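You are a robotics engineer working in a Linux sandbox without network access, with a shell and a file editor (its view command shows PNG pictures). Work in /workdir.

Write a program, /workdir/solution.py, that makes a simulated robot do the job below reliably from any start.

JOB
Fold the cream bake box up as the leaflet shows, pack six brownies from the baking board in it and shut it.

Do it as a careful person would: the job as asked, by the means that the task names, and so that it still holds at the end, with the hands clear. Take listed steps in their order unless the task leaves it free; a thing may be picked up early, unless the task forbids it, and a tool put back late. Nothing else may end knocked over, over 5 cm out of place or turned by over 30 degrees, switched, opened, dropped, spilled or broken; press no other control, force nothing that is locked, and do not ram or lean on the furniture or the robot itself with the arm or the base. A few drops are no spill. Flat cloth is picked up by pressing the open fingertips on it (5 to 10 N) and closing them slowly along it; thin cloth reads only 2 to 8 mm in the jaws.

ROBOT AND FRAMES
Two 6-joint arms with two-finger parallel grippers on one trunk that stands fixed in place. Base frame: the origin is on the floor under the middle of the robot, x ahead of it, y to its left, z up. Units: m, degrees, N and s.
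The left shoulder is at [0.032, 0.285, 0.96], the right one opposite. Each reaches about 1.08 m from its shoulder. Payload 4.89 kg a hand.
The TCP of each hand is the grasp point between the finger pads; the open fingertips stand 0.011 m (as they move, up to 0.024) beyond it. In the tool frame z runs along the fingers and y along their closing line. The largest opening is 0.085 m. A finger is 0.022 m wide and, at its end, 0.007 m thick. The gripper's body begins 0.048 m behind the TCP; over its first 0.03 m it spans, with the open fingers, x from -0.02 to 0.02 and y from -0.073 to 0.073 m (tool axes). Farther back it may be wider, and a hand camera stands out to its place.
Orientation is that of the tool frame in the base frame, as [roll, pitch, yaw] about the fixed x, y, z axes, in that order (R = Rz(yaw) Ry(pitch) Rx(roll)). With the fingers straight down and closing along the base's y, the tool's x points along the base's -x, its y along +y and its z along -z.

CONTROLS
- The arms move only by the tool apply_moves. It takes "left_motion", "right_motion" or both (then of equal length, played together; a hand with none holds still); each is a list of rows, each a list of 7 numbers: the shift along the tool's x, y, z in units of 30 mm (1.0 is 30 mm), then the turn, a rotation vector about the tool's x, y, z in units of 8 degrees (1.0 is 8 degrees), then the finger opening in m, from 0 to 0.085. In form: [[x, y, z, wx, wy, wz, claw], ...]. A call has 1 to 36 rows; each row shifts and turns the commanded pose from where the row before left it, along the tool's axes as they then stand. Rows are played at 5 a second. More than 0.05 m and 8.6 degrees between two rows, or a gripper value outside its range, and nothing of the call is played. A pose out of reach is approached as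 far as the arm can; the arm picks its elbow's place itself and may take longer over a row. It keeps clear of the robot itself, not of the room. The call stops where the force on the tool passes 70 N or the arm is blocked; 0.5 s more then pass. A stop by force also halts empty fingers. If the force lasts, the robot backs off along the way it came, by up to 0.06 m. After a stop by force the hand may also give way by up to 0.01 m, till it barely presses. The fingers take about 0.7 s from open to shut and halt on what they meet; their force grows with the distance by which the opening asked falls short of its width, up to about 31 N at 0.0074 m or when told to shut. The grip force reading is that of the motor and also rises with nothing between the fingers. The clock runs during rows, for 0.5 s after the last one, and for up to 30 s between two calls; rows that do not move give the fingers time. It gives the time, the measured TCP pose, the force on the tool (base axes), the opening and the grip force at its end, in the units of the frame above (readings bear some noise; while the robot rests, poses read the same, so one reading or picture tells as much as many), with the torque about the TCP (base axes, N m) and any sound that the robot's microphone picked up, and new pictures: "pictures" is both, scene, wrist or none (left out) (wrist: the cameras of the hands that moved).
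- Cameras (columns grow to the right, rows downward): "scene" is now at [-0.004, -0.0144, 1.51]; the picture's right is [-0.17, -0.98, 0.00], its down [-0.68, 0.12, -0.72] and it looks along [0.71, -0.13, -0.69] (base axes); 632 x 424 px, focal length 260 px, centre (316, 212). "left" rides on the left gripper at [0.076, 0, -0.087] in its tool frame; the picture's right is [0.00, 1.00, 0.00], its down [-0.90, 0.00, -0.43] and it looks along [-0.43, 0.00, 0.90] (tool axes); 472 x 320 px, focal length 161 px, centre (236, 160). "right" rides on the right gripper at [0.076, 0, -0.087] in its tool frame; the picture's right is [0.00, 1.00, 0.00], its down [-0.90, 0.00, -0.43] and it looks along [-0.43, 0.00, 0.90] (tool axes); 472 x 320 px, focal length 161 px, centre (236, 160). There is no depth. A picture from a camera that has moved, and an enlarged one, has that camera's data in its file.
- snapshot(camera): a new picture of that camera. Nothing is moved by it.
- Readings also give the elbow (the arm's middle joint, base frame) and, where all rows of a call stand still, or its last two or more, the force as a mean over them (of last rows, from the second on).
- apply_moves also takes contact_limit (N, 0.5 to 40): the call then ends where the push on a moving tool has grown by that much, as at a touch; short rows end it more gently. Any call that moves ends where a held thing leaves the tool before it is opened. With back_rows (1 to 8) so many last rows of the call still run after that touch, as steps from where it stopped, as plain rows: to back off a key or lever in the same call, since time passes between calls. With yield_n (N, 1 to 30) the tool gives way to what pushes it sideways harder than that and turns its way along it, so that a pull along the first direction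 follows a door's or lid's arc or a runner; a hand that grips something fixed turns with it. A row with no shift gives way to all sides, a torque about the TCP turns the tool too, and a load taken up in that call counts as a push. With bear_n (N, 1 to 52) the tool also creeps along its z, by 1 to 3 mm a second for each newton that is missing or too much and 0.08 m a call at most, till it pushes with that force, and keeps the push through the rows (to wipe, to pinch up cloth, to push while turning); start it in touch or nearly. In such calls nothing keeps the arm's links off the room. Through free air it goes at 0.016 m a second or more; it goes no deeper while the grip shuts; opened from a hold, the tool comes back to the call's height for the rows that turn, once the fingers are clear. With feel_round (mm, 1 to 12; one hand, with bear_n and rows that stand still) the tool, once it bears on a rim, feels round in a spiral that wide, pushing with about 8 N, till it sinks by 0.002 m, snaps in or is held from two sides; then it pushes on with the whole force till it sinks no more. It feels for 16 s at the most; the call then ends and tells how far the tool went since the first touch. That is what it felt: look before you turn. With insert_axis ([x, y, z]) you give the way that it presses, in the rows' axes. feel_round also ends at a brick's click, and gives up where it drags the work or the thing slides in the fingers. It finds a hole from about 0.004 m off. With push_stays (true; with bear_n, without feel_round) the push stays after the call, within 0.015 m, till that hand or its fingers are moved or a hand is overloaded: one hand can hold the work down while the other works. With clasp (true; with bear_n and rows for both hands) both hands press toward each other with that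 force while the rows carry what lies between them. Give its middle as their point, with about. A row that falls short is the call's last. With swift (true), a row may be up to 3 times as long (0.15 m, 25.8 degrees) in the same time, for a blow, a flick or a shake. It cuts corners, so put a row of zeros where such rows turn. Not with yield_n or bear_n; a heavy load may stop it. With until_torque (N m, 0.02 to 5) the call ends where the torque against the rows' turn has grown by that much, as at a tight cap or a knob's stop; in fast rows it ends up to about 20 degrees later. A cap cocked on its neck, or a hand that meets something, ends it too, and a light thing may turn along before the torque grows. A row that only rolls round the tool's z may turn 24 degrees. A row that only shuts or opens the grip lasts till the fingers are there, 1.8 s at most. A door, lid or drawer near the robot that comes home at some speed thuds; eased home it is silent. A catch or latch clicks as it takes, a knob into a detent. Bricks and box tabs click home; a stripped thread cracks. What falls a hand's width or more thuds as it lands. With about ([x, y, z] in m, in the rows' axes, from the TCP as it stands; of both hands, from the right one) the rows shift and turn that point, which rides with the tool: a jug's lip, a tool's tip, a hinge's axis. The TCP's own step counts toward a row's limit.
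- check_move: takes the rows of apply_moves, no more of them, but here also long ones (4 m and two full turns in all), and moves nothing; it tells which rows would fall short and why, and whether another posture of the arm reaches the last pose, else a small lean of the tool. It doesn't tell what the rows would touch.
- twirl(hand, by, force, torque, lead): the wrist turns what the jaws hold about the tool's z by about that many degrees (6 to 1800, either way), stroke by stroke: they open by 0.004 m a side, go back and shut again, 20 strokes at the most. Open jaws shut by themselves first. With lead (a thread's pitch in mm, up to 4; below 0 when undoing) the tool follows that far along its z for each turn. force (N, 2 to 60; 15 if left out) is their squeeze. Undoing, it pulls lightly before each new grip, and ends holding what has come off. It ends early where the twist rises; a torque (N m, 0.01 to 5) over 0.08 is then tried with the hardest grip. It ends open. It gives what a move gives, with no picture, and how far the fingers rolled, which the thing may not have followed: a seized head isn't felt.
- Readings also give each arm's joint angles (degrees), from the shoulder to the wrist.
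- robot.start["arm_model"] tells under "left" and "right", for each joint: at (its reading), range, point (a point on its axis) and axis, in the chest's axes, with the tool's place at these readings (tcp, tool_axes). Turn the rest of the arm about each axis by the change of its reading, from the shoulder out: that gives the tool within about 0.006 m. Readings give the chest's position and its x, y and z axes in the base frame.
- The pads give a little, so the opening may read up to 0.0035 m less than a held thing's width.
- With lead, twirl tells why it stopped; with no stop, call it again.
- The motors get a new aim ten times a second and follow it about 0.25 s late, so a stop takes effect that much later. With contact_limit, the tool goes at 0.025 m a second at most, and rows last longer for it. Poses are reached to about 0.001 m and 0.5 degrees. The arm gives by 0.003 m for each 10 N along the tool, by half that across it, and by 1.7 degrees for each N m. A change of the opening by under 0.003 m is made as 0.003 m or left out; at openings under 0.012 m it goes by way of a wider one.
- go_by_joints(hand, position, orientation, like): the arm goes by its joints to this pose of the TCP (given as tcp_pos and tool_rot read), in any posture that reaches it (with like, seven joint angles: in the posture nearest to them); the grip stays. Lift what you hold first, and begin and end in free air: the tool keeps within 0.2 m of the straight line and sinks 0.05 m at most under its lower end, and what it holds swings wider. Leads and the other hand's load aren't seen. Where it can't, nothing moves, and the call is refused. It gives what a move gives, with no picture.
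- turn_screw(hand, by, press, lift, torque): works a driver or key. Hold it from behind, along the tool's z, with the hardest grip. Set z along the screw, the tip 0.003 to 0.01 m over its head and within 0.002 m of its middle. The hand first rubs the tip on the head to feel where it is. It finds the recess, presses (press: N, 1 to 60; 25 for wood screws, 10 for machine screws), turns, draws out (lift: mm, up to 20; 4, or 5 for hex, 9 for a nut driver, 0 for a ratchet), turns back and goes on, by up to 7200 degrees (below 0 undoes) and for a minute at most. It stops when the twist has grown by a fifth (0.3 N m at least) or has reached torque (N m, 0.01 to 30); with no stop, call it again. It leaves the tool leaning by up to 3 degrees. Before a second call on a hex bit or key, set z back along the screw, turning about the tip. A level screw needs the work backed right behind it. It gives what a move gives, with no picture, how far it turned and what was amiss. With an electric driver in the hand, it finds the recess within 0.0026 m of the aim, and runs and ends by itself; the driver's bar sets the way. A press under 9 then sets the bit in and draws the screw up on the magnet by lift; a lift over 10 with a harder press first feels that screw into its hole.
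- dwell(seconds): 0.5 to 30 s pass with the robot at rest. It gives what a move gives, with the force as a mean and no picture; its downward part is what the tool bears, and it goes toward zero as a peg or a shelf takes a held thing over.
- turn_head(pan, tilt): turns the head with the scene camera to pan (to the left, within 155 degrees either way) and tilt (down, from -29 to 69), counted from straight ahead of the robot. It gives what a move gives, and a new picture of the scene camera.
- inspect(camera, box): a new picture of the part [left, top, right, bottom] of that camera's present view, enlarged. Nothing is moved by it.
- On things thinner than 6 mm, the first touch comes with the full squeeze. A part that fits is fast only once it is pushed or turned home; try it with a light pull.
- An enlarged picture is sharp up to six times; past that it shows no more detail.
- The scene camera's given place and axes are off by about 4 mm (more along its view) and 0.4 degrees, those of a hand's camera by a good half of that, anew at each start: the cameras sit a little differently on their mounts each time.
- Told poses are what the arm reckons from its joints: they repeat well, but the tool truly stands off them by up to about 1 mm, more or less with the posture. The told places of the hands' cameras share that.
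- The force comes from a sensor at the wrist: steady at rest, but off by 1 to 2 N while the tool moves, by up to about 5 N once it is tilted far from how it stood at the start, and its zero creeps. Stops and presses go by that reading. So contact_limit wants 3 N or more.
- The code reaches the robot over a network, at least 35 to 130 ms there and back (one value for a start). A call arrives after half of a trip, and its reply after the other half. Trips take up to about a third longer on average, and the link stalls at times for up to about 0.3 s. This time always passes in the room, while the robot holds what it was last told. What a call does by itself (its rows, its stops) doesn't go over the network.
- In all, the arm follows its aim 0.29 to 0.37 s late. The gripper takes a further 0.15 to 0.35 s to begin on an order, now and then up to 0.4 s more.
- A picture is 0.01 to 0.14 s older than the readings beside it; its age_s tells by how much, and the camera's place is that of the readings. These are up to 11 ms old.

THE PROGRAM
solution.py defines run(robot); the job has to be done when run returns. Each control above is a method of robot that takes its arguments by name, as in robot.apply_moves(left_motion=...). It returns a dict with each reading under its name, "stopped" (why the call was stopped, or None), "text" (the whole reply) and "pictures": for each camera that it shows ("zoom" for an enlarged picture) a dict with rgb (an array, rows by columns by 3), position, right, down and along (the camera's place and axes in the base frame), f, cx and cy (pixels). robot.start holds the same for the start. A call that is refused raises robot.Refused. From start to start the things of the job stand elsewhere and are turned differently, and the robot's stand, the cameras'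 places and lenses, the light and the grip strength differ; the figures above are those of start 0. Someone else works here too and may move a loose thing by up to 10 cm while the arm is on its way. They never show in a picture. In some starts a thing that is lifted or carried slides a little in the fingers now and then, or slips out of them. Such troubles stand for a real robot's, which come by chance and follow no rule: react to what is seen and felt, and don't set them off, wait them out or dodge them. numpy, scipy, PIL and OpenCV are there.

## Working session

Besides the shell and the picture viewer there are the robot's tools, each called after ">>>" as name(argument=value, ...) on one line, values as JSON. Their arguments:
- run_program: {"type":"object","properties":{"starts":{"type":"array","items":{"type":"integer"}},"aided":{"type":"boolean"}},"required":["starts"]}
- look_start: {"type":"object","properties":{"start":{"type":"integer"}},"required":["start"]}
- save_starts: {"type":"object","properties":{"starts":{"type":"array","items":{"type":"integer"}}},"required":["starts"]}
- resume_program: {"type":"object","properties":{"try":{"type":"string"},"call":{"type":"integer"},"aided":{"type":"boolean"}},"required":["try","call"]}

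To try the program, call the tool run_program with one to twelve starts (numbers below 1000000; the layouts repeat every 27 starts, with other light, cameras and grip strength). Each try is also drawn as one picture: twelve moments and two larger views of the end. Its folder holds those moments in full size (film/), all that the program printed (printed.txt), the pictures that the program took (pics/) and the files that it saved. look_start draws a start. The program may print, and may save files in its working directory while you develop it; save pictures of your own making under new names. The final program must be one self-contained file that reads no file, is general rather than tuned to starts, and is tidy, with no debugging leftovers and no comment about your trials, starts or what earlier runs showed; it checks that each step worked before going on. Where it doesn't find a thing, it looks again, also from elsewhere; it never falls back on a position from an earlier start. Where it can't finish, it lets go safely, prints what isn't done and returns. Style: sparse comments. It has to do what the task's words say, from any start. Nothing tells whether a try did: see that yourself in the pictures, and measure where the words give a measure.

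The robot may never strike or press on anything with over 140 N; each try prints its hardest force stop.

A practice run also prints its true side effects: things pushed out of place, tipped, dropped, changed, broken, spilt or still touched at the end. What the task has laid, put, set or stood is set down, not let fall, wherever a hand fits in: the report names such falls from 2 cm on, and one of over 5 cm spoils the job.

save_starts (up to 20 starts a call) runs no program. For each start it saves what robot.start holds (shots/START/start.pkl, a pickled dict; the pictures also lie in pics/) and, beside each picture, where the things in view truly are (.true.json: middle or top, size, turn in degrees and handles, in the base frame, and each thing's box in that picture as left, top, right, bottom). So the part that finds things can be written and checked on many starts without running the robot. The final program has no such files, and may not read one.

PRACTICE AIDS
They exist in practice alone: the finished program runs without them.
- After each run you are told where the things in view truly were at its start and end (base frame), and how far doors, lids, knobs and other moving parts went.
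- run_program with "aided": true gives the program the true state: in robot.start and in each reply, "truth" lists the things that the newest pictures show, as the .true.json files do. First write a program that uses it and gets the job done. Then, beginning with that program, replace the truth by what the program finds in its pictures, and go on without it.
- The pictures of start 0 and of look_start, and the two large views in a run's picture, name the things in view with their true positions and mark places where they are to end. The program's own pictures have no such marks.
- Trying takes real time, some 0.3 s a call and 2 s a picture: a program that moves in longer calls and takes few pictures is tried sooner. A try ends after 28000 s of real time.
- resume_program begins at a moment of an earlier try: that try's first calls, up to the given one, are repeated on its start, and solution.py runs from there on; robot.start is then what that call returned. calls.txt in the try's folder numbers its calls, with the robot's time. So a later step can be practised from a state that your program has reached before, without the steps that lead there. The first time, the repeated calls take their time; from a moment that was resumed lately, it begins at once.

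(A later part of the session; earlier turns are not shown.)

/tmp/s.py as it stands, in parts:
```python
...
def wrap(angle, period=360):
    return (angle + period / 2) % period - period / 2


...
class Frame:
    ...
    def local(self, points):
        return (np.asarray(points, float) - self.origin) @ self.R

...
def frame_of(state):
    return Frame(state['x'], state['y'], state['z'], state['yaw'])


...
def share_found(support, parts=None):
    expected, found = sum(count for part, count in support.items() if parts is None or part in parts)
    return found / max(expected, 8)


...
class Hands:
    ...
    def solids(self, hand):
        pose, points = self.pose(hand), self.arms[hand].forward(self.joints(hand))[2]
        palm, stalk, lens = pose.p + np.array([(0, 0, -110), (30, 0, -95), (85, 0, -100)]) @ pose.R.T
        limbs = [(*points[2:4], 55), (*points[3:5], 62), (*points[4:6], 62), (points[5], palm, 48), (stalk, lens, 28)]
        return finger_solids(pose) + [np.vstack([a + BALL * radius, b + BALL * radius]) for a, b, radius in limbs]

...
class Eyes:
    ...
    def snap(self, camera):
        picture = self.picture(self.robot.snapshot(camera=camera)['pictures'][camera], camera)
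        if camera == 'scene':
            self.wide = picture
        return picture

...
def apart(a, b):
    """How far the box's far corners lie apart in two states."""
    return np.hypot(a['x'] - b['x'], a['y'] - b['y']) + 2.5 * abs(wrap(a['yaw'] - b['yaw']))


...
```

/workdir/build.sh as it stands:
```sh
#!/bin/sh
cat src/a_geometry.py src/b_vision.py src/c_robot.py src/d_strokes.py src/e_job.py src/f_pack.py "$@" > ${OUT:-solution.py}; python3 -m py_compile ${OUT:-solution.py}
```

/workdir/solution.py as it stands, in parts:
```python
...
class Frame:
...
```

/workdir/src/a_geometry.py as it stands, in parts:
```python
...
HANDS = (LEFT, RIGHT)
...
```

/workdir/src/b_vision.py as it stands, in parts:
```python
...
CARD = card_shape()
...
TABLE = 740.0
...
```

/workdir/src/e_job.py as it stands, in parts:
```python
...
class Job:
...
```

```bash
cd /workdir; cat > dbg.py <<'EOF'


# ======== development layer
import builtins,time,traceback
np.set_printoptions(suppress=True,precision=1,linewidth=200)
T0=time.time()
def print(*a):
    with open('log.txt','a') as f: builtins.print(*a,file=f)
NAMES={'front wall':'front','wall top':'top','inner wall':'inner','back wall':'back','lid':'lid','lid flap':'flap'}
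for w,s_ in(('left',-1),('right',1)): NAMES.update({f'{w} side':('side',s_),f'{w} lid wing':('wing',s_),f'{w} back ear':('ear',s_,1),f'{w} front ear':('ear',s_,-1)})
def short(h): return h if isinstance(h,str) else h[0][0]+'LR'[h[1]>0]+('' if len(h)<3 else 'fb'[h[2]>0])
def true_state(truth):
    T={t['name'][15:]:t for t in truth or [] if t['name'].startswith('cream')}
    out={NAMES[k]:t['now'] for k,t in T.items() if 'now' in t}
    M={'left side':(-86.5,0),'right side':(86.5,0),'back wall':(0,91.5),'front wall':(0,-91.5)}
    if abs(out.get('back',9))<1:
        M['lid']=(0,142.7)
        if abs(out.get('lid',9))<1: M.update({'lid flap':(0,315.3),'left lid wing':(-82.1,229.5),'right lid wing':(82.1,229.5)})
    a=[M[k] for k in M if k in T]; b=[T[k]['pivot'][:2] for k in M if k in T]
    if '' in T: a.append((0,0)); b.append(T['']['centre'][:2])
    if len(a)>1:
        a=np.array(a)@[1,1j]; b=np.array(b)@[1000,1000j]
        w=np.sum((b-b.mean())*np.conj(a-a.mean())); w/=abs(w); o=b.mean()-w*a.mean()
        out.update(x=o.real,y=o.imag,yaw=np.degrees(np.angle(w)))
    return out
class Spy:
    def __init__(s,robot): s._r=robot; s.start=dict(robot.start); s.Refused=robot.Refused; s.n=RESUME['n'] if RESUME else 0; s.truth=None; s.t=0; s.last=None
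    def __getattr__(s,name):
        def call(**k):
            s.n+=1; r=getattr(s._r,name)(**k)
            if r.get('truth') is not None and r.get('pictures'): s.truth=r['truth']
            if r.get('pictures'): s.last=list(r['pictures'].values())[0]
            s.t=r.get('time_s',s.t)
            if name=='check_move':
                if 'every row' not in r['text']: print(f'   #{s.n} check',' '.join(r['text'].split())[:170])
            elif name=='apply_moves':
                extra=[l for l in r['text'].split('\n') if not l.startswith(('time_s','left_','right_','chest','head','left joints','right joints','stops so far'))]
                if extra: print(f'   #{s.n} !',' | '.join(extra).replace('; the commanded pose is now the measured one','').replace('the held thing left the tool','left')[:200])
                F={h[0]:np.round(r[h+'_wrist_force']).astype(int).tolist() for h in HANDS if h+'_motion' in k and np.linalg.norm(r[h+'_wrist_force'])>6 and h not in JOB.hands.pressing}
                if F and VERBOSE: print(f'   #{s.n} force',F)
            return r
        return call
def compare(state,support):
    t=true_state(JOB.robot.truth); o=''
    if 'x' in t:
        e=frame_of({**t,'z':TABLE}).local(frame_of(state).origin); o=f"e=({e[0]:.1f},{e[1]:.1f},{wrap(state['yaw']-t['yaw']):.1f})"
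    o+=f' sup={share_found(support):.2f}/{sum(support.values())[0]:.0f}'
    for h in CARD.hinges:
        if h in JOB.loose or abs(t.get(h,state[h])-state[h])>4: o+=f" {short(h)}={state[h]:.0f}"+(f"/{t[h]:.0f}" if h in t else '')
    return o
_locate=locate_card
def locate_card(guess,pictures,loose,unknown):
    state,support=_locate(guess,pictures,loose,unknown)
    who=traceback.extract_stack()[-2].name
    text=compare(state,support)
    if who=='box_in_place': text=' '.join(text.split()[:2])+f' d={apart(state,guess):.1f}'
    print(f'  #{JOB.robot.n} t={JOB.robot.t:.0f} {"here" if who=="box_in_place" else who}',text)
    DUMP.append(dict(n=JOB.robot.n,guess=dict(guess),loose=list(loose),unknown=dict(unknown),state=dict(state),truth=true_state(JOB.robot.truth),mounts={k:v.copy() for k,v in JOB.eyes.mounts.items()},solids=[x for h in HANDS for x in JOB.hands.solids(h)]))
    return state,support
DUMP=[]
def snapshot_state(j,k):
    r=lambda d:{a:round(float(b),2) for a,b in d.items()}
    return dict(k=k,n=j.robot.n,box=r(j.box),loose=list(j.loose),table=[*j.table.origin.tolist(),float(j.table.yaw)],board=r(j.board),brownies=[r(b) for b in j.brownies],
        mounts={a:b.tolist() for a,b in j.eyes.mounts.items()},clicks=j.hands.clicks,rest={h:q.tolist() for h,q in j.hands.rest_joints.items()},model=j.robot.start['arm_model'],
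        gaps={h:j.hands.aim[h].gap for h in HANDS})
def run(robot):
    global JOB
    import pickle
    robot=Spy(robot)
    if RESUME:
        robot.start['arm_model']=RESUME['model']
        if 'left_tcp_pos' not in robot.start: robot.start.update(robot.dwell(seconds=.5))
    j=JOB=Job(robot); first=0
    if RESUME:
        R=RESUME; j.box=R['box']; j.loose=set(R['loose']); j.table=Frame(*R['table']); j.board=R['board']; j.brownies=R['brownies']; j.hands.clicks=R['clicks']; first=R['k']
        j.hands.rest_joints={h:np.array(q) for h,q in R['rest'].items()}
        for a,b in R['mounts'].items(): j.eyes.mounts[a][:]=b
        for h in HANDS: j.hands.aim[h].gap=R['gaps'][h]
        j.eyes.snap('scene')
    steps='survey fold_sides fold_ears fold_front seat_front fold_lid_flaps raise_lid pack shut'.split()
    for k,name in list(enumerate(steps))[first:LAST]:
        if k:
            with open('states.txt','a') as f: builtins.print(repr(snapshot_state(j,k)),file=f)
        print(f'== {k} {name} #{robot.n} t={robot.t:.0f} real={time.time()-T0:.0f}')
        try: getattr(j,name)()
        except Exception as e:
            print('STOP',name,repr(e))
            if not isinstance(e,Trouble): print(traceback.format_exc()[-900:])
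            break
        if k==0: print('  table',j.table.origin,round(j.table.yaw,1),compare(j.box,j.support),len(j.brownies))
    else:
        if LAST and LAST<9:
            with open('states.txt','a') as f: builtins.print(repr(snapshot_state(j,LAST)),file=f)
    pickle.dump(DUMP,open('dump.pkl','wb'))
    print(f'== end #{robot.n} t={robot.t:.0f} real={time.time()-T0:.0f}')
EOF
cat > dev.sh <<'EOF'
#!/bin/bash
# dev.sh LAST [run_dir stage]  -> solution.py with the development layer
R=None; [ -n "$2" ] && R=$(grep "^{'k': $3," $(find runs/$2 -name states.txt) | tail -1)
printf "LAST=$1\nVERBOSE=${V:-1}\nRESUME=%s\n" "$R" > /tmp/cfg.py
sh build.sh dbg.py /tmp/cfg.py; [ -n "$2" ] && echo "$R" | cut -c1-30; true
EOF
bash dev.sh 5
```

```text
(no output)
```

>>> run_program(starts=[2,17,14], aided=true)

```text
start 2: the program ran to its end; ended at 391 s after 165 calls; force stops 0; side effects: none; picture: runs/032_start2/film.png
truly, at the start (base frame, m): cream bake box middle [0.767, 0.048, 0.741], turned -14.0 degrees; brownie middle [0.909, -0.24, 0.761], turned 155.0 degrees; cream bake box inside top [0.768, 0.05, 0.743], turned -14.0 degrees; brownie middle [0.874, -0.315, 0.761], turned 155.0 degrees; brownie middle [0.77, -0.359, 0.761], turned 158.0 degrees; brownie middle [0.839, -0.39, 0.761], turned 155.0 degrees; brownie middle [0.805, -0.283, 0.761], turned 153.0 degrees; brownie middle [0.839, -0.208, 0.761], turned 151.0 degrees; cream bake box left side middle [0.659, 0.075, 0.741], turned to 0.0 degrees (shut 90.0, open 0.0); cream bake box left back ear middle [0.687, 0.189, 0.741], turned to 0.0 degrees (shut 90.0, open 0.0); cream bake box back wall middle [0.796, 0.162, 0.741], turned to -0.0 degrees (shut 90.0, open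 0.0); cream bake box left front ear middle [0.63, -0.039, 0.741], turned to -0.0 degrees (shut 90.0, open 0.0); cream bake box left lid wing middle [0.725, 0.299, 0.741], turned to 0.0 degrees (shut 90.0, open 0.0); cream bake box lid middle [0.823, 0.271, 0.741], turned to 0.0 degrees (shut 90.0, open 0.0); cream bake box front wall middle [0.739, -0.065, 0.741], turned to -0.0 degrees (shut 90.0, open 0.0); cream bake box wall top middle [0.732, -0.093, 0.741], turned to -0.0 degrees (shut 90.0, open 0.0)
truly, at the end (base frame, m): cream bake box middle [0.767, 0.037, 0.742], turned 0.0 degrees; brownie middle [0.909, -0.24, 0.761], turned 155.0 degrees; cream bake box inside top [0.767, 0.039, 0.743], turned 0.0 degrees; brownie middle [0.874, -0.315, 0.761], turned 155.0 degrees; brownie middle [0.77, -0.359, 0.761], turned 158.0 degrees; brownie middle [0.839, -0.39, 0.761], turned 155.0 degrees; brownie middle [0.805, -0.283, 0.761], turned 153.0 degrees; brownie middle [0.839, -0.208, 0.761], turned 151.0 degrees; cream bake box lid flap middle [0.768, 0.374, 0.742], turned to 0.0 degrees (shut 90.0, open 0.0); cream bake box left lid wing middle [0.665, 0.27, 0.742], turned to 0.0 degrees (shut 90.0, open 0.0)
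truly, parts that move: cream bake box left side turns from 90 (shut) to 0 (open) degrees: 0 at the start, 0 to 151.5 on the way, 89.5 at the end; cream bake box left back ear turns from 90 (shut) to 0 (open) degrees: 0 at the start, -46.1 to 89 on the way, 88.8 at the end; cream bake box back wall turns from 90 (shut) to 0 (open) degrees: -0 at the start, -0.2 to -0 on the way, -0.2 at the end; cream bake box left front ear turns from 90 (shut) to 0 (open) degrees: -0 at the start, -46.2 to 99.3 on the way, 89.6 at the end; cream bake box left lid wing turns from 90 (shut) to 0 (open) degrees: 0 at the start, 0 to 0 on the way, 0 at the end; cream bake box lid turns from 90 (shut) to 0 (open) degrees: 0 at the start, 0 to 0 on the way, 0 at the end; cream bake box front wall turns from 90 (shut) to 0 (open) degrees: -0 at the start, -0.1 to 90.8 on the way, 89.5 at the end; cream bake box wall top turns from 90 (shut) to 0 (open) degrees: -0 at the start, -0 to 97.7 on the way, 92.6 at the end

start 17: the program ran to its end; ended at 387 s after 162 calls; force stops 0; side effects: none; picture: runs/032_start17/film.png
truly, at the start (base frame, m): cream bake box middle [0.821, 0.234, 0.741], turned 14.0 degrees; brownie middle [0.858, -0.097, 0.761], turned 113.0 degrees; cream bake box inside top [0.821, 0.236, 0.743], turned 14.0 degrees; brownie middle [0.965, -0.131, 0.761], turned 115.0 degrees; brownie middle [0.89, -0.166, 0.761], turned 115.0 degrees; brownie middle [0.814, -0.2, 0.761], turned 115.0 degrees; brownie middle [0.933, -0.062, 0.761], turned 110.0 degrees; brownie middle [0.782, -0.131, 0.761], turned 118.0 degrees; cream bake box left side middle [0.712, 0.208, 0.741], turned to 0.0 degrees (shut 90.0, open 0.0); cream bake box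 left back ear middle [0.685, 0.321, 0.741], turned to 0.0 degrees (shut 90.0, open 0.0); cream bake box left front ear middle [0.74, 0.094, 0.741], turned to -0.0 degrees (shut 90.0, open 0.0); cream bake box back wall middle [0.793, 0.348, 0.741], turned to -0.0 degrees (shut 90.0, open 0.0); cream bake box left lid wing middle [0.667, 0.436, 0.741], turned to 0.0 degrees (shut 90.0, open 0.0); cream bake box front wall middle [0.849, 0.12, 0.741], turned to -0.0 degrees (shut 90.0, open 0.0); cream bake box wall top middle [0.856, 0.092, 0.741], turned to -0.0 degrees (shut 90.0, open 0.0); cream bake box inner wall middle [0.863, 0.065, 0.741], turned to 0.0 degrees (shut 90.0, open 0.0)
truly, at the end (base frame, m): cream bake box middle [0.815, 0.096, 0.742], turned 0.0 degrees; brownie middle [0.858, -0.097, 0.761], turned 113.0 degrees; cream bake box inside top [0.815, 0.098, 0.743], turned 0.0 degrees; brownie middle [0.965, -0.131, 0.761], turned 115.0 degrees; brownie middle [0.89, -0.166, 0.761], turned 115.0 degrees; brownie middle [0.814, -0.2, 0.761], turned 115.0 degrees; brownie middle [0.933, -0.062, 0.761], turned 110.0 degrees; brownie middle [0.782, -0.131, 0.761], turned 118.0 degrees; cream bake box left lid wing middle [0.715, 0.329, 0.742], turned to 0.1 degrees (shut 90.0, open 0.0); cream bake box lid flap middle [0.818, 0.433, 0.742], turned to 0.0 degrees (shut 90.0, open 0.0)
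truly, parts that move: cream bake box left side turns from 90 (shut) to 0 (open) degrees: 0 at the start, 0 to 150 on the way, 91.1 at the end; cream bake box left back ear turns from 90 (shut) to 0 (open) degrees: 0 at the start, -40.3 to 89.2 on the way, 87.6 at the end; cream bake box left front ear turns from 90 (shut) to 0 (open) degrees: -0 at the start, -40.3 to 100.6 on the way, 89.6 at the end; cream bake box back wall turns from 90 (shut) to 0 (open) degrees: -0 at the start, -0.4 to 0.1 on the way, -0.2 at the end; cream bake box left lid wing turns from 90 (shut) to 0 (open) degrees: 0 at the start, 0 to 0.1 on the way, 0.1 at the end; cream bake box front wall turns from 90 (shut) to 0 (open) degrees: -0 at the start, -0.2 to 90.8 on the way, 89.4 at the end; cream bake box wall top turns from 90 (shut) to 0 (open) degrees: -0 at the start, -0 to 98 on the way, 91.2 at the end; cream bake box inner wall turns from 90 (shut) to 0 (open) degrees: 0 at the start, 0 to 102.5 on the way, 88 at the end

start 14: the program ran to its end; ended at 353 s after 166 calls; force stops 0; side effects: none; picture: runs/032_start14/film.png
truly, at the start (base frame, m): cream bake box middle [0.835, 0.19, 0.741], turned -34.0 degrees; brownie middle [0.553, 0.002, 0.761], turned 171.0 degrees; cream bake box inside top [0.836, 0.192, 0.743], turned -34.0 degrees; brownie middle [0.617, -0.169, 0.761], turned 176.0 degrees; brownie middle [0.623, -0.086, 0.761], turned 176.0 degrees; brownie middle [0.547, -0.08, 0.761], turned 174.0 degrees; brownie middle [0.629, -0.003, 0.761], turned 176.0 degrees; brownie middle [0.541, -0.163, 0.761], turned 179.0 degrees; cream bake box left side middle [0.742, 0.252, 0.741], turned to 0.0 degrees (shut 90.0, open 0.0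); cream bake box left front ear middle [0.677, 0.154, 0.741], turned to -0.0 degrees (shut 90.0, open 0.0); cream bake box left back ear middle [0.806, 0.35, 0.741], turned to 0.0 degrees (shut 90.0, open 0.0); baking board middle [0.585, -0.083, 0.745], turned 176.0 degrees; cream bake box front wall middle [0.77, 0.093, 0.741], turned to -0.0 degrees (shut 90.0, open 0.0); cream bake box back wall middle [0.9, 0.288, 0.741], turned to -0.0 degrees (shut 90.0, open 0.0); cream bake box wall top middle [0.754, 0.069, 0.741], turned to -0.0 degrees (shut 90.0, open 0.0); cream bake box left lid wing middle [0.879, 0.441, 0.741], turned to 0.0 degrees (shut 90.0, open 0.0)
truly, at the end (base frame, m): cream bake box middle [0.647, 0.322, 0.741], turned -136.0 degrees; brownie middle [0.553, 0.002, 0.761], turned 171.0 degrees; cream bake box inside top [0.648, 0.32, 0.743], turned -136.0 degrees; brownie middle [0.617, -0.169, 0.761], turned 176.0 degrees; brownie middle [0.623, -0.086, 0.761], turned 176.0 degrees; brownie middle [0.547, -0.08, 0.761], turned 174.0 degrees; brownie middle [0.629, -0.003, 0.761], turned 176.0 degrees; brownie middle [0.541, -0.163, 0.761], turned 179.0 degrees; cream bake box inner wall middle [0.525, 0.447, 0.741], turned to 0.0 degrees (shut 90.0, open 0.0); cream bake box left front ear middle [0.629, 0.428, 0.771], turned to 88.8 degrees (shut 90.0, open 0.0); cream bake box wall top middle [0.545, 0.427, 0.741], turned to 0.0 degrees (shut 90.0, open 0.0); cream bake box front wall middle [0.565, 0.406, 0.741], turned to -0.2 degrees (shut 90.0, open 0.0); cream bake box right front ear middle [0.54, 0.342, 0.772], turned to 87.9 degrees (shut 90.0, open 0.0); cream bake box left side middle [0.712, 0.384, 0.767], turned to 81.2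 degrees (shut 90.0, open 0.0); cream bake box right side middle [0.581, 0.258, 0.767], turned to 79.1 degrees (shut 90.0, open 0.0); cream bake box left back ear middle [0.753, 0.301, 0.771], turned to 88.3 degrees (shut 90.0, open 0.0)
truly, parts that move: cream bake box left side turns from 90 (shut) to 0 (open) degrees: 0 at the start, 0 to 155.4 on the way, 81.2 at the end; cream bake box left front ear turns from 90 (shut) to 0 (open) degrees: -0 at the start, -60 to 89.9 on the way, 88.8 at the end; cream bake box left back ear turns from 90 (shut) to 0 (open) degrees: 0 at the start, -60 to 89.5 on the way, 88.3 at the end; cream bake box front wall turns from 90 (shut) to 0 (open) degrees: -0 at the start, -0.2 to -0 on the way, -0.2 at the end; cream bake box back wall turns from 90 (shut) to 0 (open) degrees: -0 at the start, -0 to -0 on the way, 0 at the end; cream bake box wall top turns from 90 (shut) to 0 (open) degrees: -0 at the start, -0 to -0 on the way, 0 at the end; cream bake box left lid wing turns from 90 (shut) to 0 (open) degrees: 0 at the start, 0 to 0 on the way, 0 at the end; cream bake box lid turns from 90 (shut) to 0 (open) degrees: 0 at the start, 0 to 0 on the way, 0 at the end
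```

```bash
cd /workdir; ls; ls runs | tail -12; wc -l src/*.py dbg.py dry.py
```

```text
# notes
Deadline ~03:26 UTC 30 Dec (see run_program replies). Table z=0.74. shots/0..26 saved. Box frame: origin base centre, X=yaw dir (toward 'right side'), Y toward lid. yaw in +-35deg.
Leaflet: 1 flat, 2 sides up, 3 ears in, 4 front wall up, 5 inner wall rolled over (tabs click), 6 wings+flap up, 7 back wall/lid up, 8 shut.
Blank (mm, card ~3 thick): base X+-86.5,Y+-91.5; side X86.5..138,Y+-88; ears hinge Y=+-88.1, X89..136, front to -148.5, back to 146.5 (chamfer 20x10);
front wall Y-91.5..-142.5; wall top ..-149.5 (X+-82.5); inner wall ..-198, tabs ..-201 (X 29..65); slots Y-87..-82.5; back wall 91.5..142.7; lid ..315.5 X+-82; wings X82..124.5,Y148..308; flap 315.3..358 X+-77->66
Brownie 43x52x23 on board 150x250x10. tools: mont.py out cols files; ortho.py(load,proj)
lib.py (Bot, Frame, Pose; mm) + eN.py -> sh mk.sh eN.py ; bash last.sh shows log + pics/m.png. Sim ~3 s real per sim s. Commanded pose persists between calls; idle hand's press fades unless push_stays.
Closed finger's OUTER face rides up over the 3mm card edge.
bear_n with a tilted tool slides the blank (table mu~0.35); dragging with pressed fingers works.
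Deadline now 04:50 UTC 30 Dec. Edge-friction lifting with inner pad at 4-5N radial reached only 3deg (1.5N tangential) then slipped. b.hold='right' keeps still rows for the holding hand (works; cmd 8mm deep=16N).
Table 1.23x0.72, near edge x~0.61-0.68 parallel to y (layout 14: turned ~-42deg). Board often 2-5cm from blank's front end; leaflet foot ~0.38 behind near edge.
__pycache__
build.sh
data.py
dbg.py
dev.sh
dry.py
e1.py
e10.py
e11.py
e12.py
e13.py
e14.py
e15.py
e16.py
e17.py
e18.py
e2.py
e3.py
e4.py
e5.py
e6.py
e7.py
e8.py
e9.py
geo.py
job.py
kin.py
last.sh
layouts.pkl
layouts.py
lib.py
lib0.py
mk.sh
mont.py
ortho.py
pics
runs
shots
show_truth.py
solution.py
src
st.py
start0
summ.py
t1.py
t2.py
t3.py
t4.py
tab.py
v1.py
v2.py
v3.py
v4.py
030_start2
031_start1
031_start12
031_start14
031_start17
031_start20
031_start22
031_start5
031_start8
032_start14
032_start17
032_start2
  112 src/a_geometry.py
  395 src/b_vision.py
  156 src/c_robot.py
  145 src/d_strokes.py
  487 src/e_job.py
  131 src/f_pack.py
   95 dbg.py
   87 dry.py
 1608 total
```

```bash
cd /workdir; cat src/a_geometry.py src/c_robot.py src/d_strokes.py
```

```text
"""Fold the bake box, pack six brownies in it and shut it. Lengths are in mm, angles in degrees."""
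import functools
import re

import cv2
import numpy as np
from scipy.spatial.transform import Rotation

LEFT, RIGHT = 'left', 'right'
HANDS = (LEFT, RIGHT)
OTHER = {LEFT: RIGHT, RIGHT: LEFT}
SIDE = {LEFT: 1, RIGHT: -1}
X, Y, UP = np.eye(3)
DOWN = np.diag([-1.0, 1.0, -1.0])


class Trouble(Exception):
    """A step did not go as planned."""


class Slipped(Trouble):
    """A held thing has left the fingers."""


def vec(*values):
    return np.array(values, float)


def unit(v):
    return np.asarray(v, float) / np.linalg.norm(v, axis=-1, keepdims=True)


def sin(angle):
    return np.sin(np.radians(angle))


def cos(angle):
    return np.cos(np.radians(angle))


def wrap(angle, period=360):
    return (angle + period / 2) % period - period / 2


def span(start, end, step):
    return np.linspace(start, end, int(abs(end - start) / step) + 2)[1:]


def turn(axis, angle):
    x, y, z = axis
    k = np.array([[0, -z, y], [z, 0, -x], [-y, x, 0]]) / np.sqrt(x * x + y * y + z * z)
    return np.eye(3) + sin(angle) * k + (1 - cos(angle)) * k @ k


def axes(along, closing):
    z = unit(along)
    y = unit(closing - z * (z @ closing))
    return np.column_stack([np.cross(y, z), y, z])


def finger_reach(gap):
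    """How far the fingertips stand beyond the TCP."""
    return np.sqrt(57.5 ** 2 - (gap / 2 - 5.5) ** 2) - 33


class Pose:
    """A tool pose with the finger gap, and the pace (mm a row) at which the hand goes there."""

    def __init__(self, p, R, gap, pace=45):
        self.p, self.R, self.gap, self.pace = np.asarray(p, float), R, float(gap), pace

    def __add__(self, shift):
        return Pose(self.p + shift, self.R, self.gap, self.pace)

    def opened(self, gap):
        return Pose(self.p, self.R, gap, self.pace)

    def rolled(self):
        return Pose(self.p, self.R * (-1, -1, 1), self.gap, self.pace)


class Frame:
    def __init__(self, x, y, z, yaw):
        self.origin, self.yaw, self.R = vec(x, y, z), yaw, turn(UP, yaw)

    def world(self, points):
        return self.origin + np.asarray(points, float) @ self.R.T

    def local(self, points):
        return (np.asarray(points, float) - self.origin) @ self.R

    def child(self, x, y, yaw):
        return Frame(*self.world((x, y, 0)), self.yaw + yaw)

    def tool(self, tip, R, gap=0):
        """The pose that puts the fingertips at tip; tip and R are given in this frame."""
        R = self.R @ R
        return Pose(self.world(tip) - R[:, 2] * finger_reach(gap), R, gap)


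def slow(pace, poses):
    return [Pose(pose.p, pose.R, pose.gap, pace) for pose in poses]


def between(a, b, step, angle):
    swing = Rotation.from_matrix(a.R.T @ b.R).as_rotvec()
    rows = max(np.linalg.norm(b.p - a.p) / step, np.degrees(np.linalg.norm(swing)) / angle)
    parts = np.linspace(0, 1, max(1, int(np.ceil(rows - 1e-6))) + 1)[1:]
    turns = Rotation.from_rotvec(np.outer(parts, swing)).as_matrix()
    return [Pose(a.p + (b.p - a.p) * t, a.R @ R, b.gap) for t, R in zip(parts, turns)]


# ---------------------------------------------------------------- arms and cameras

JOINTS = [0, 1, 3, 4, 5, 6]
HAND_CAMERA = vec(76, 0, -87)
REST = {LEFT: Pose((520, 580, 1020), DOWN, 0), RIGHT: Pose((500, -600, 1020), DOWN, 0)}
BALL = unit([(x, y, z) for x in (-1, 0, 1) for y in (-1, 0, 1) for z in (-1, 0, 1) if x or y or z])


class Arm:
    """One arm's kinematics, with a margin at the ends of its joints."""

    def __init__(self, model, chest):
        self.zero = vec(*model['at'])[JOINTS]
        self.limits = np.array(model['range'])[JOINTS] + np.outer([5, 5, 16, 5, 5, 7], [1, -1])
        self.points = (np.array(model['point'])[JOINTS] + chest) * 1000
        self.axes = unit(np.array(model['axis'])[JOINTS])
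        self.tcp = (vec(*model['tcp']) + chest) * 1000
        self.tool = Rotation.from_matrix(np.transpose(model['tool_axes'])).as_matrix()

    def forward(self, joints):
        R, shift, points, directions = np.eye(3), np.zeros(3), [], []
        turns = Rotation.from_rotvec(self.axes * (joints - self.zero)[:, None], degrees=True).as_matrix()
        for point, axis, step in zip(self.points, self.axes, turns):
            points.append(R @ point + shift)
            directions.append(R @ axis)
            R = R @ step
            shift = points[-1] - R @ point
        return R @ self.tcp + shift, R @ self.tool, np.array(points), np.array(directions)

    def follows(self, joints, path):
        last = Pose(*self.forward(joints)[:2], 0)
        for goal in path:
            for pose in between(last, goal, 60, 15):
                for _ in range(12):
                    p, R, points, directions = self.forward(joints)
                    miss = np.r_[(pose.p - p) / 300, Rotation.from_matrix(pose.R @ R.T).as_rotvec()]
                    if np.abs(miss).max() < 3e-3:
                        break
                    slope = np.vstack([np.cross(directions, p - points).T / 300, directions.T])
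                    step = slope.T @ np.linalg.solve(slope @ slope.T + 1e-4 * np.eye(6), miss)
                    joints = np.clip(joints + np.degrees(step) * min(1, 0.4 / np.abs(step).max()), *self.limits.T)
                else:
                    return False
            last = goal
        return True


def finger_solids(pose):
    """Corner points of convex solids that cover a gripper's fingers and their links."""
    half, tip = pose.gap / 2, finger_reach(pose.gap)
    fingers = [(12, half - 1, half + 8, tip + 1), (12, half - 1, half + 15, tip - 38)]
    links = [(20, half - 4, half + 18, tip - 38), (20, 0, half / 2 + 56, -66), (20, 0, 45, -76)]
    return [np.array([(s * x, side * y, z) for x, *ys, z in levels for y in ys for s in (-1, 1)]) @ pose.R.T + pose.p
            for levels in (fingers, links) for side in (-1, 1)]


class Hands:
    def __init__(self, robot):
        self.robot, self.reply = robot, robot.start
        self.arms = {hand: Arm(robot.start['arm_model'][hand], robot.start['chest position']) for hand in HANDS}
        self.aim = {hand: self.pose(hand) for hand in HANDS}
        self.rest_joints = {}
        self.pressing = {}
        self.laden = None
        self.clicks = 0

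    def pose(self, hand):
        R = Rotation.from_euler('xyz', self.reply[hand + '_tool_rot'], degrees=True).as_matrix()
        return Pose(vec(*self.reply[hand + '_tcp_pos']) * 1000, R, np.clip(self.reply[hand + '_finger_gap'] * 1000, 0, 85))

    def force(self, hand):
        return vec(*self.reply[hand + '_wrist_force'])

    def joints(self, hand):
        return vec(*self.reply[hand + '_joint angles'])[JOINTS]

    def solids(self, hand):
        pose, points = self.pose(hand), self.arms[hand].forward(self.joints(hand))[2]
        palm, stalk, lens = pose.p + np.array([(0, 0, -110), (30, 0, -95), (85, 0, -100)]) @ pose.R.T
        limbs = [(*points[2:4], 55), (*points[3:5], 62), (*points[4:6], 62), (points[5], palm, 48), (stalk, lens, 28)]
        return finger_solids(pose) + [np.vstack([a + BALL * radius, b + BALL * radius]) for a, b, radius in limbs]

    def rows(self, hand, path):
        rows = []
        for a, b in zip([self.aim[hand], *path], path):
            swing = Rotation.from_matrix(a.R.T @ b.R).as_rotvec(degrees=True)
            rows.append([float(value) for value in (*a.R.T @ (b.p - a.p) / 30, *swing / 8, b.gap / 1000)])
        return rows

    def could(self, hand, path):
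        """Whether the arm could follow the path from its rest pose."""
        return self.arms[hand].follows(self.rest_joints[hand], path)

    def can(self, hand, path):
        """Whether the arm can follow the path from where it is."""
        if not self.arms[hand].follows(self.joints(hand), path):
            return False
        spaced = [path[int(k)] for k in np.linspace(0, len(path) - 1, min(len(path), 36))]
        try:
            return 'fall short' not in self.robot.check_move(**{hand + '_motion': self.rows(hand, spaced)})['text']
        except self.robot.Refused:
            return True

    def go(self, paths, guarded=False):
        """Play the hands' paths together. A guarded move is slow and takes any touch for a mishap."""
        rows = {}
        for hand, path in {**{hand: [pose] for hand, pose in self.pressing.items()}, **paths}.items():
            rows[hand] = [pose for a, b in zip([self.aim[hand], *path], path)
                          for pose in between(a, b, b.pace, min(8, 0.57 * b.pace))]
        count = max(map(len, rows.values()))
        rows = {hand: path + path[-1:] * (count - len(path)) for hand, path in rows.items()}
        for first in range(0, count, 36):
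            part = {hand: path[first:first + 36] for hand, path in rows.items()}
            self.reply = self.robot.apply_moves(**{hand + '_motion': self.rows(hand, path) for hand, path in part.items()},
                                                **({'contact_limit': 7} if guarded else {}))
            self.clicks += sum(line.count('click') for line in re.findall(r'heard:.*', self.reply['text']))
            self.aim.update({hand: path[-1] for hand, path in part.items()})
            why = self.reply['stopped']
            if not why and 'out of reach' not in self.reply['text']:
                continue
            stop = re.search(r'row (\d+)', self.reply['text'])
            row = min(int(stop.group(1)) if stop else 1, len(next(iter(part.values())))) - 1
            for hand, path in part.items():
                if why or hand in paths:
                    self.aim[hand] = self.pose(hand).opened(path[row].gap)
            if not why or 'left the tool' not in why:
                raise Trouble(why or 'a pose was out of reach')
            if self.laden:
                raise Slipped('a held thing left the fingers')
            return self.go({hand: path[first + row:] for hand, path in rows.items()}, guarded)


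class Eyes:
    def __init__(self, robot, hands):
        self.robot, self.hands = robot, hands
        self.mounts = {camera: np.zeros(6) for camera in ('scene', *HANDS)}
        self.wide = None

    def picture(self, data, camera):
        return Picture(data, self.mounts[camera], [solid for hand in HANDS for solid in self.hands.solids(hand)])

    def snap(self, camera):
        picture = self.picture(self.robot.snapshot(camera=camera)['pictures'][camera], camera)
        if camera == 'scene':
            self.wide = picture
        return picture

    def zoom(self, points, margin):
        """The scene camera's enlarged view of these points and margin mm around them."""
        pixels = self.wide.project(points[:, None] + BALL * margin).reshape(-1, 2)
        low = np.clip(pixels.min(0), 0, self.wide.size - 20)
        high = np.clip(pixels.max(0), low + 20, self.wide.size)
        reply = self.robot.inspect(camera='scene', box=[int(value) for value in (*low, *high)])
        return self.picture(reply['pictures']['zoom'], 'scene')


# ---------------------------------------------------------------- strokes
# A stroke is a list of poses for one hand, laid out in the box's frame. Its first pose is in free air.
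# Card springs back to about half of its fold, so every crease is bent far past its final angle.

def leaning(toward, tilt):
    return axes(-(toward * sin(tilt) + UP * cos(tilt)), np.cross(UP, toward))


def slanted(out, rise):
    """The tool that points in from the side `out`, `rise` degrees above level, and its upper face's normal."""
    normal = UP * cos(rise) - out * sin(rise)
    return axes(-(out * cos(rise) + UP * sin(rise)), normal), normal


def press_stroke(box, at, toward, tilt, gap, depth):
    """Hover, nearly touch, press the card to the table with both fingertips."""
    hover, near, pressed = (box.tool((*at, z + 11 * sin(tilt)), leaning(toward, tilt), gap) for z in (75, 9, 3 - depth))
    return [hover, near, *slow(9, [pressed])]


def crease_stroke(box, hinge, out, length, top, rows):
    """Shut fingers slide under an overhanging panel, lift it and bend it over to `top`."""
    R, normal = slanted(out, 42)

    def at(angle, back=0):
        along, under = out * cos(angle) + UP * sin(angle), out * sin(angle) - UP * cos(angle)
        if angle <= 42:
            tip = length * along + 14 * R[:, 2] - 7 * normal
        else:
            tip = (length - 14) * along - 6 * np.clip(3 * cos(angle - 42), -1, 1) * normal
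        return box.tool(vec(*hinge, 1.5) + tip + 1.5 * under - back * R[:, 2], R)

    bend = [at(-10), *map(at, span(-10, top, 9)), *[at(top)] * rows]
    return [at(-10, 40), *slow(14, bend), *slow(25, [*map(at, span(top, top / 3, 14)), at(top / 3, 25)])]


def lift_stroke(box, hinge, out, side, edge, radius, top, rows, rest):
    """Shut fingers come from the side under an overhanging panel and swing it up to `top`."""
    R, _ = slanted(side, 42)
    finger = np.array([R @ (x, y * (7 + t / 6), -t) for x in (-11, 11) for y in (-1, 1) for t in range(0, 40, 2)])
    finger = finger[finger @ side <= 16]

    def at(angle):
        along, under = out * cos(angle) + UP * sin(angle), out * sin(angle) - UP * cos(angle)
        return box.tool(vec(*hinge, 1.5) + side * (edge - 16) + along * radius + under * (1.5 - (finger @ under).min()), R)

    low, step, away = -np.degrees(7 / radius) - 2, min(12, np.degrees(18 / radius)), box.R @ side * 70
    swing = [at(low), *map(at, span(low, top, step)), *[at(top)] * rows, *map(at, span(top, rest - 10, step))]
    return [at(low) + away, *slow(18, swing), at(rest - 10) + away]


def ear_stroke(box, s, t, angle):
    """The open jaws sweep an ear in, then squeeze it against its side wall."""
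    up, inward = vec(s * cos(angle), 0, sin(angle)), vec(-s * sin(angle), 0, cos(angle))

    def at(depth, along, height=20, gap=50):
        return box.tool(vec(s * 86.5, t * 88.1, 1.5) + inward * depth + t * Y * along + up * height, axes(-up, inward), gap)

    sweep = [at(33 * sin(a) - 1.5 * cos(a) - 11 * np.clip((100 - a) / 20, 0, 1) - 25, 33 * cos(a) + 1.5 * sin(a) + 11)
             for a in span(-30, 125, 14)]
    return [at(-72, 40, 70), *slow(14, [at(-72, 40), *sweep, at(2, -24), *[at(2, -24, gap=10)] * 5, at(2, -24, 65, 13)])]


def front_line(angle):
    return vec(0, -cos(angle), sin(angle))


def twist_stroke(box, front, lean):
    """Loose jaws over the inner wall twist a crease into the wall's top."""
    def at(wall, angle, gap, beyond):
        tip = vec(0, -91.5, 1.5) + 51 * front_line(wall) + (beyond + 11 * abs(sin(lean))) * front_line(angle)
        return box.tool(tip, axes(X * sin(lean) - front_line(angle) * cos(lean), -front_line(angle + 90)), gap)

    take = [(front, front, 60, 20), *[(front, front, 8, 20)] * 3, (44, 44, 8, 20), (44, 44, 8, -2)]
    twist = [(42, 60, 8, -2), (39, 75, 8, -1), (36, 90, 8, 1), (32, 105, 8, 3), (29, 120, 8, 3), *[(26, 133, 8, 3)] * 17]
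    leave = [(30, 115, 8, 5), (35, 98, 30, 8), (35, 98, 50, 20), (35, 98, 50, 75)]
    return [at(front, front, 60, 72), *(pose for pace, part in ((14, take), (10, twist), (14, leave))
                                        for pose in slow(pace, [at(*values) for values in part]))]


def roll_stroke(box, lean):
    """One finger backs the front wall while the other rolls the inner wall over the ears and down."""
    def at(front, top, inner, rise, radius, gap=None, back=0):
        along, normal, total = vec(0, cos(rise), -sin(rise)), vec(0, sin(rise), cos(rise)), front + top + inner
        touch = (vec(0, -91.5, 1.5) + 51 * front_line(front) + 7 * front_line(front + top) + 1.5 * front_line(total - 90)
                 + radius * front_line(total) - normal * 7 * np.clip((rise + 100 - total) / 20, 0, 1))
        gap = (touch[1] + 93) / sin(rise) if gap is None else gap
        tip = touch - normal * gap / 2 - along * (back + 11 * abs(sin(lean)))
        return box.tool(tip, axes(along * cos(lean) + X * sin(lean), -normal), gap)

    roll = [(25, 52, 2, 52, 24, 48), (40, 58, 2, 52, 24, 48), (55, 64, 3, 52, 24, 48), (68, 70, 4, 52, 24, 46),
            (80, 76, 5, 54, 24, 44), (90, 84, 8, 56, 26), (90, 90, 15, 62, 28), *[(90, 90, 30, 68, 30)] * 3,
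            (90, 90, 45, 78, 36), *[(90, 90, 58, 90, 42)] * 3, *[(90, 88, 68, 98, 45)] * 4, (90, 84, 84, 100, 45),
            *[(90, 80, 95, 100, 45)] * 3, *[(90, 80, 100, 100, 45, 0)] * 7, *[(90, 90, 90, 90, 45, 0)] * 6]
    done = 90, 90, 90, 90, 34, 30
    return [at(*roll[0], 15), *slow(8, [at(*values) for values in roll]), *slow(20, [*[at(*done)] * 3, at(*done, 60)])]


def seat_stroke(box, toward, tilt):
    """Shut fingertips press the rolled wall down till its tabs click into the slots."""
    hover, near, pressed = (box.tool((0, -87.5, z + 11 * sin(tilt)), leaning(toward, tilt)) for z in (85, 64, 38))
    return [hover, near, *slow(4, [pressed] * 5), *slow(12, [hover])]


def wall_grip(box, s, along, angle, lean, gap, height=23):
    up = vec(s * cos(angle), 0, sin(angle))
    R = axes(-up, X) @ turn(Y, lean)
    return box.tool(vec(s * 86.5, along, 1.5) + up * (height + 11 * abs(sin(lean))), R, gap)


def brownie_grip(spot, lean, gap, height):
    """The jaws across a brownie that stands at spot, closing along the spot's y."""
    return spot.tool((0, 0, height + 11 * abs(sin(lean))), turn(Y, -lean) @ DOWN, gap)


def lid_point(back, lid, along):
    return vec(0, 91.5 + 51.2 * cos(back) + along * cos(back + lid), 1.5 + 51.2 * sin(back) + along * sin(back + lid))


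def wing_touch(box, s, back, lid, wing, away=0):
    """Shut fingertips on the outside of a lid wing."""
    inside = vec(0, -sin(back + lid), cos(back + lid))
    point = (lid_point(back, lid, 125) + s * X * (82.1 + away) + 27 * (s * X * cos(wing) + inside * sin(wing))
             + 1.5 * (s * X * sin(wing) - inside * cos(wing)))
    R, normal = slanted(s * X, 38)
    return box.tool(point - 7 * normal, R)


def poke(box, point, normal, along):
    """Shut fingers that point along `along` and just touch the plane through point."""
    R = axes(along, UP)
    return box.tool(point + normal * (11 * abs(R[:, 0] @ normal) + 7 * abs(R[:, 1] @ normal)), R)


def lid_touch(box, s, lid, away=0):
    outside = vec(0, cos(lid), sin(lid))
    return poke(box, lid_point(90, lid, 135) + outside * (1.5 + away) + s * 15 * X, outside, -vec(s * 0.55, 0.35, 0.75))


def flap_touch(box, s, lid, flap, away=0):
    outside, along = vec(0, cos(lid + flap), sin(lid + flap)), vec(0, -sin(lid + flap), cos(lid + flap))
    point = lid_point(90, lid, 172.8) + 17 * along + outside * (1.5 + away) + s * 40 * X
    return poke(box, point, outside, -vec(s * 0.67, -0.31, 0.67))
```

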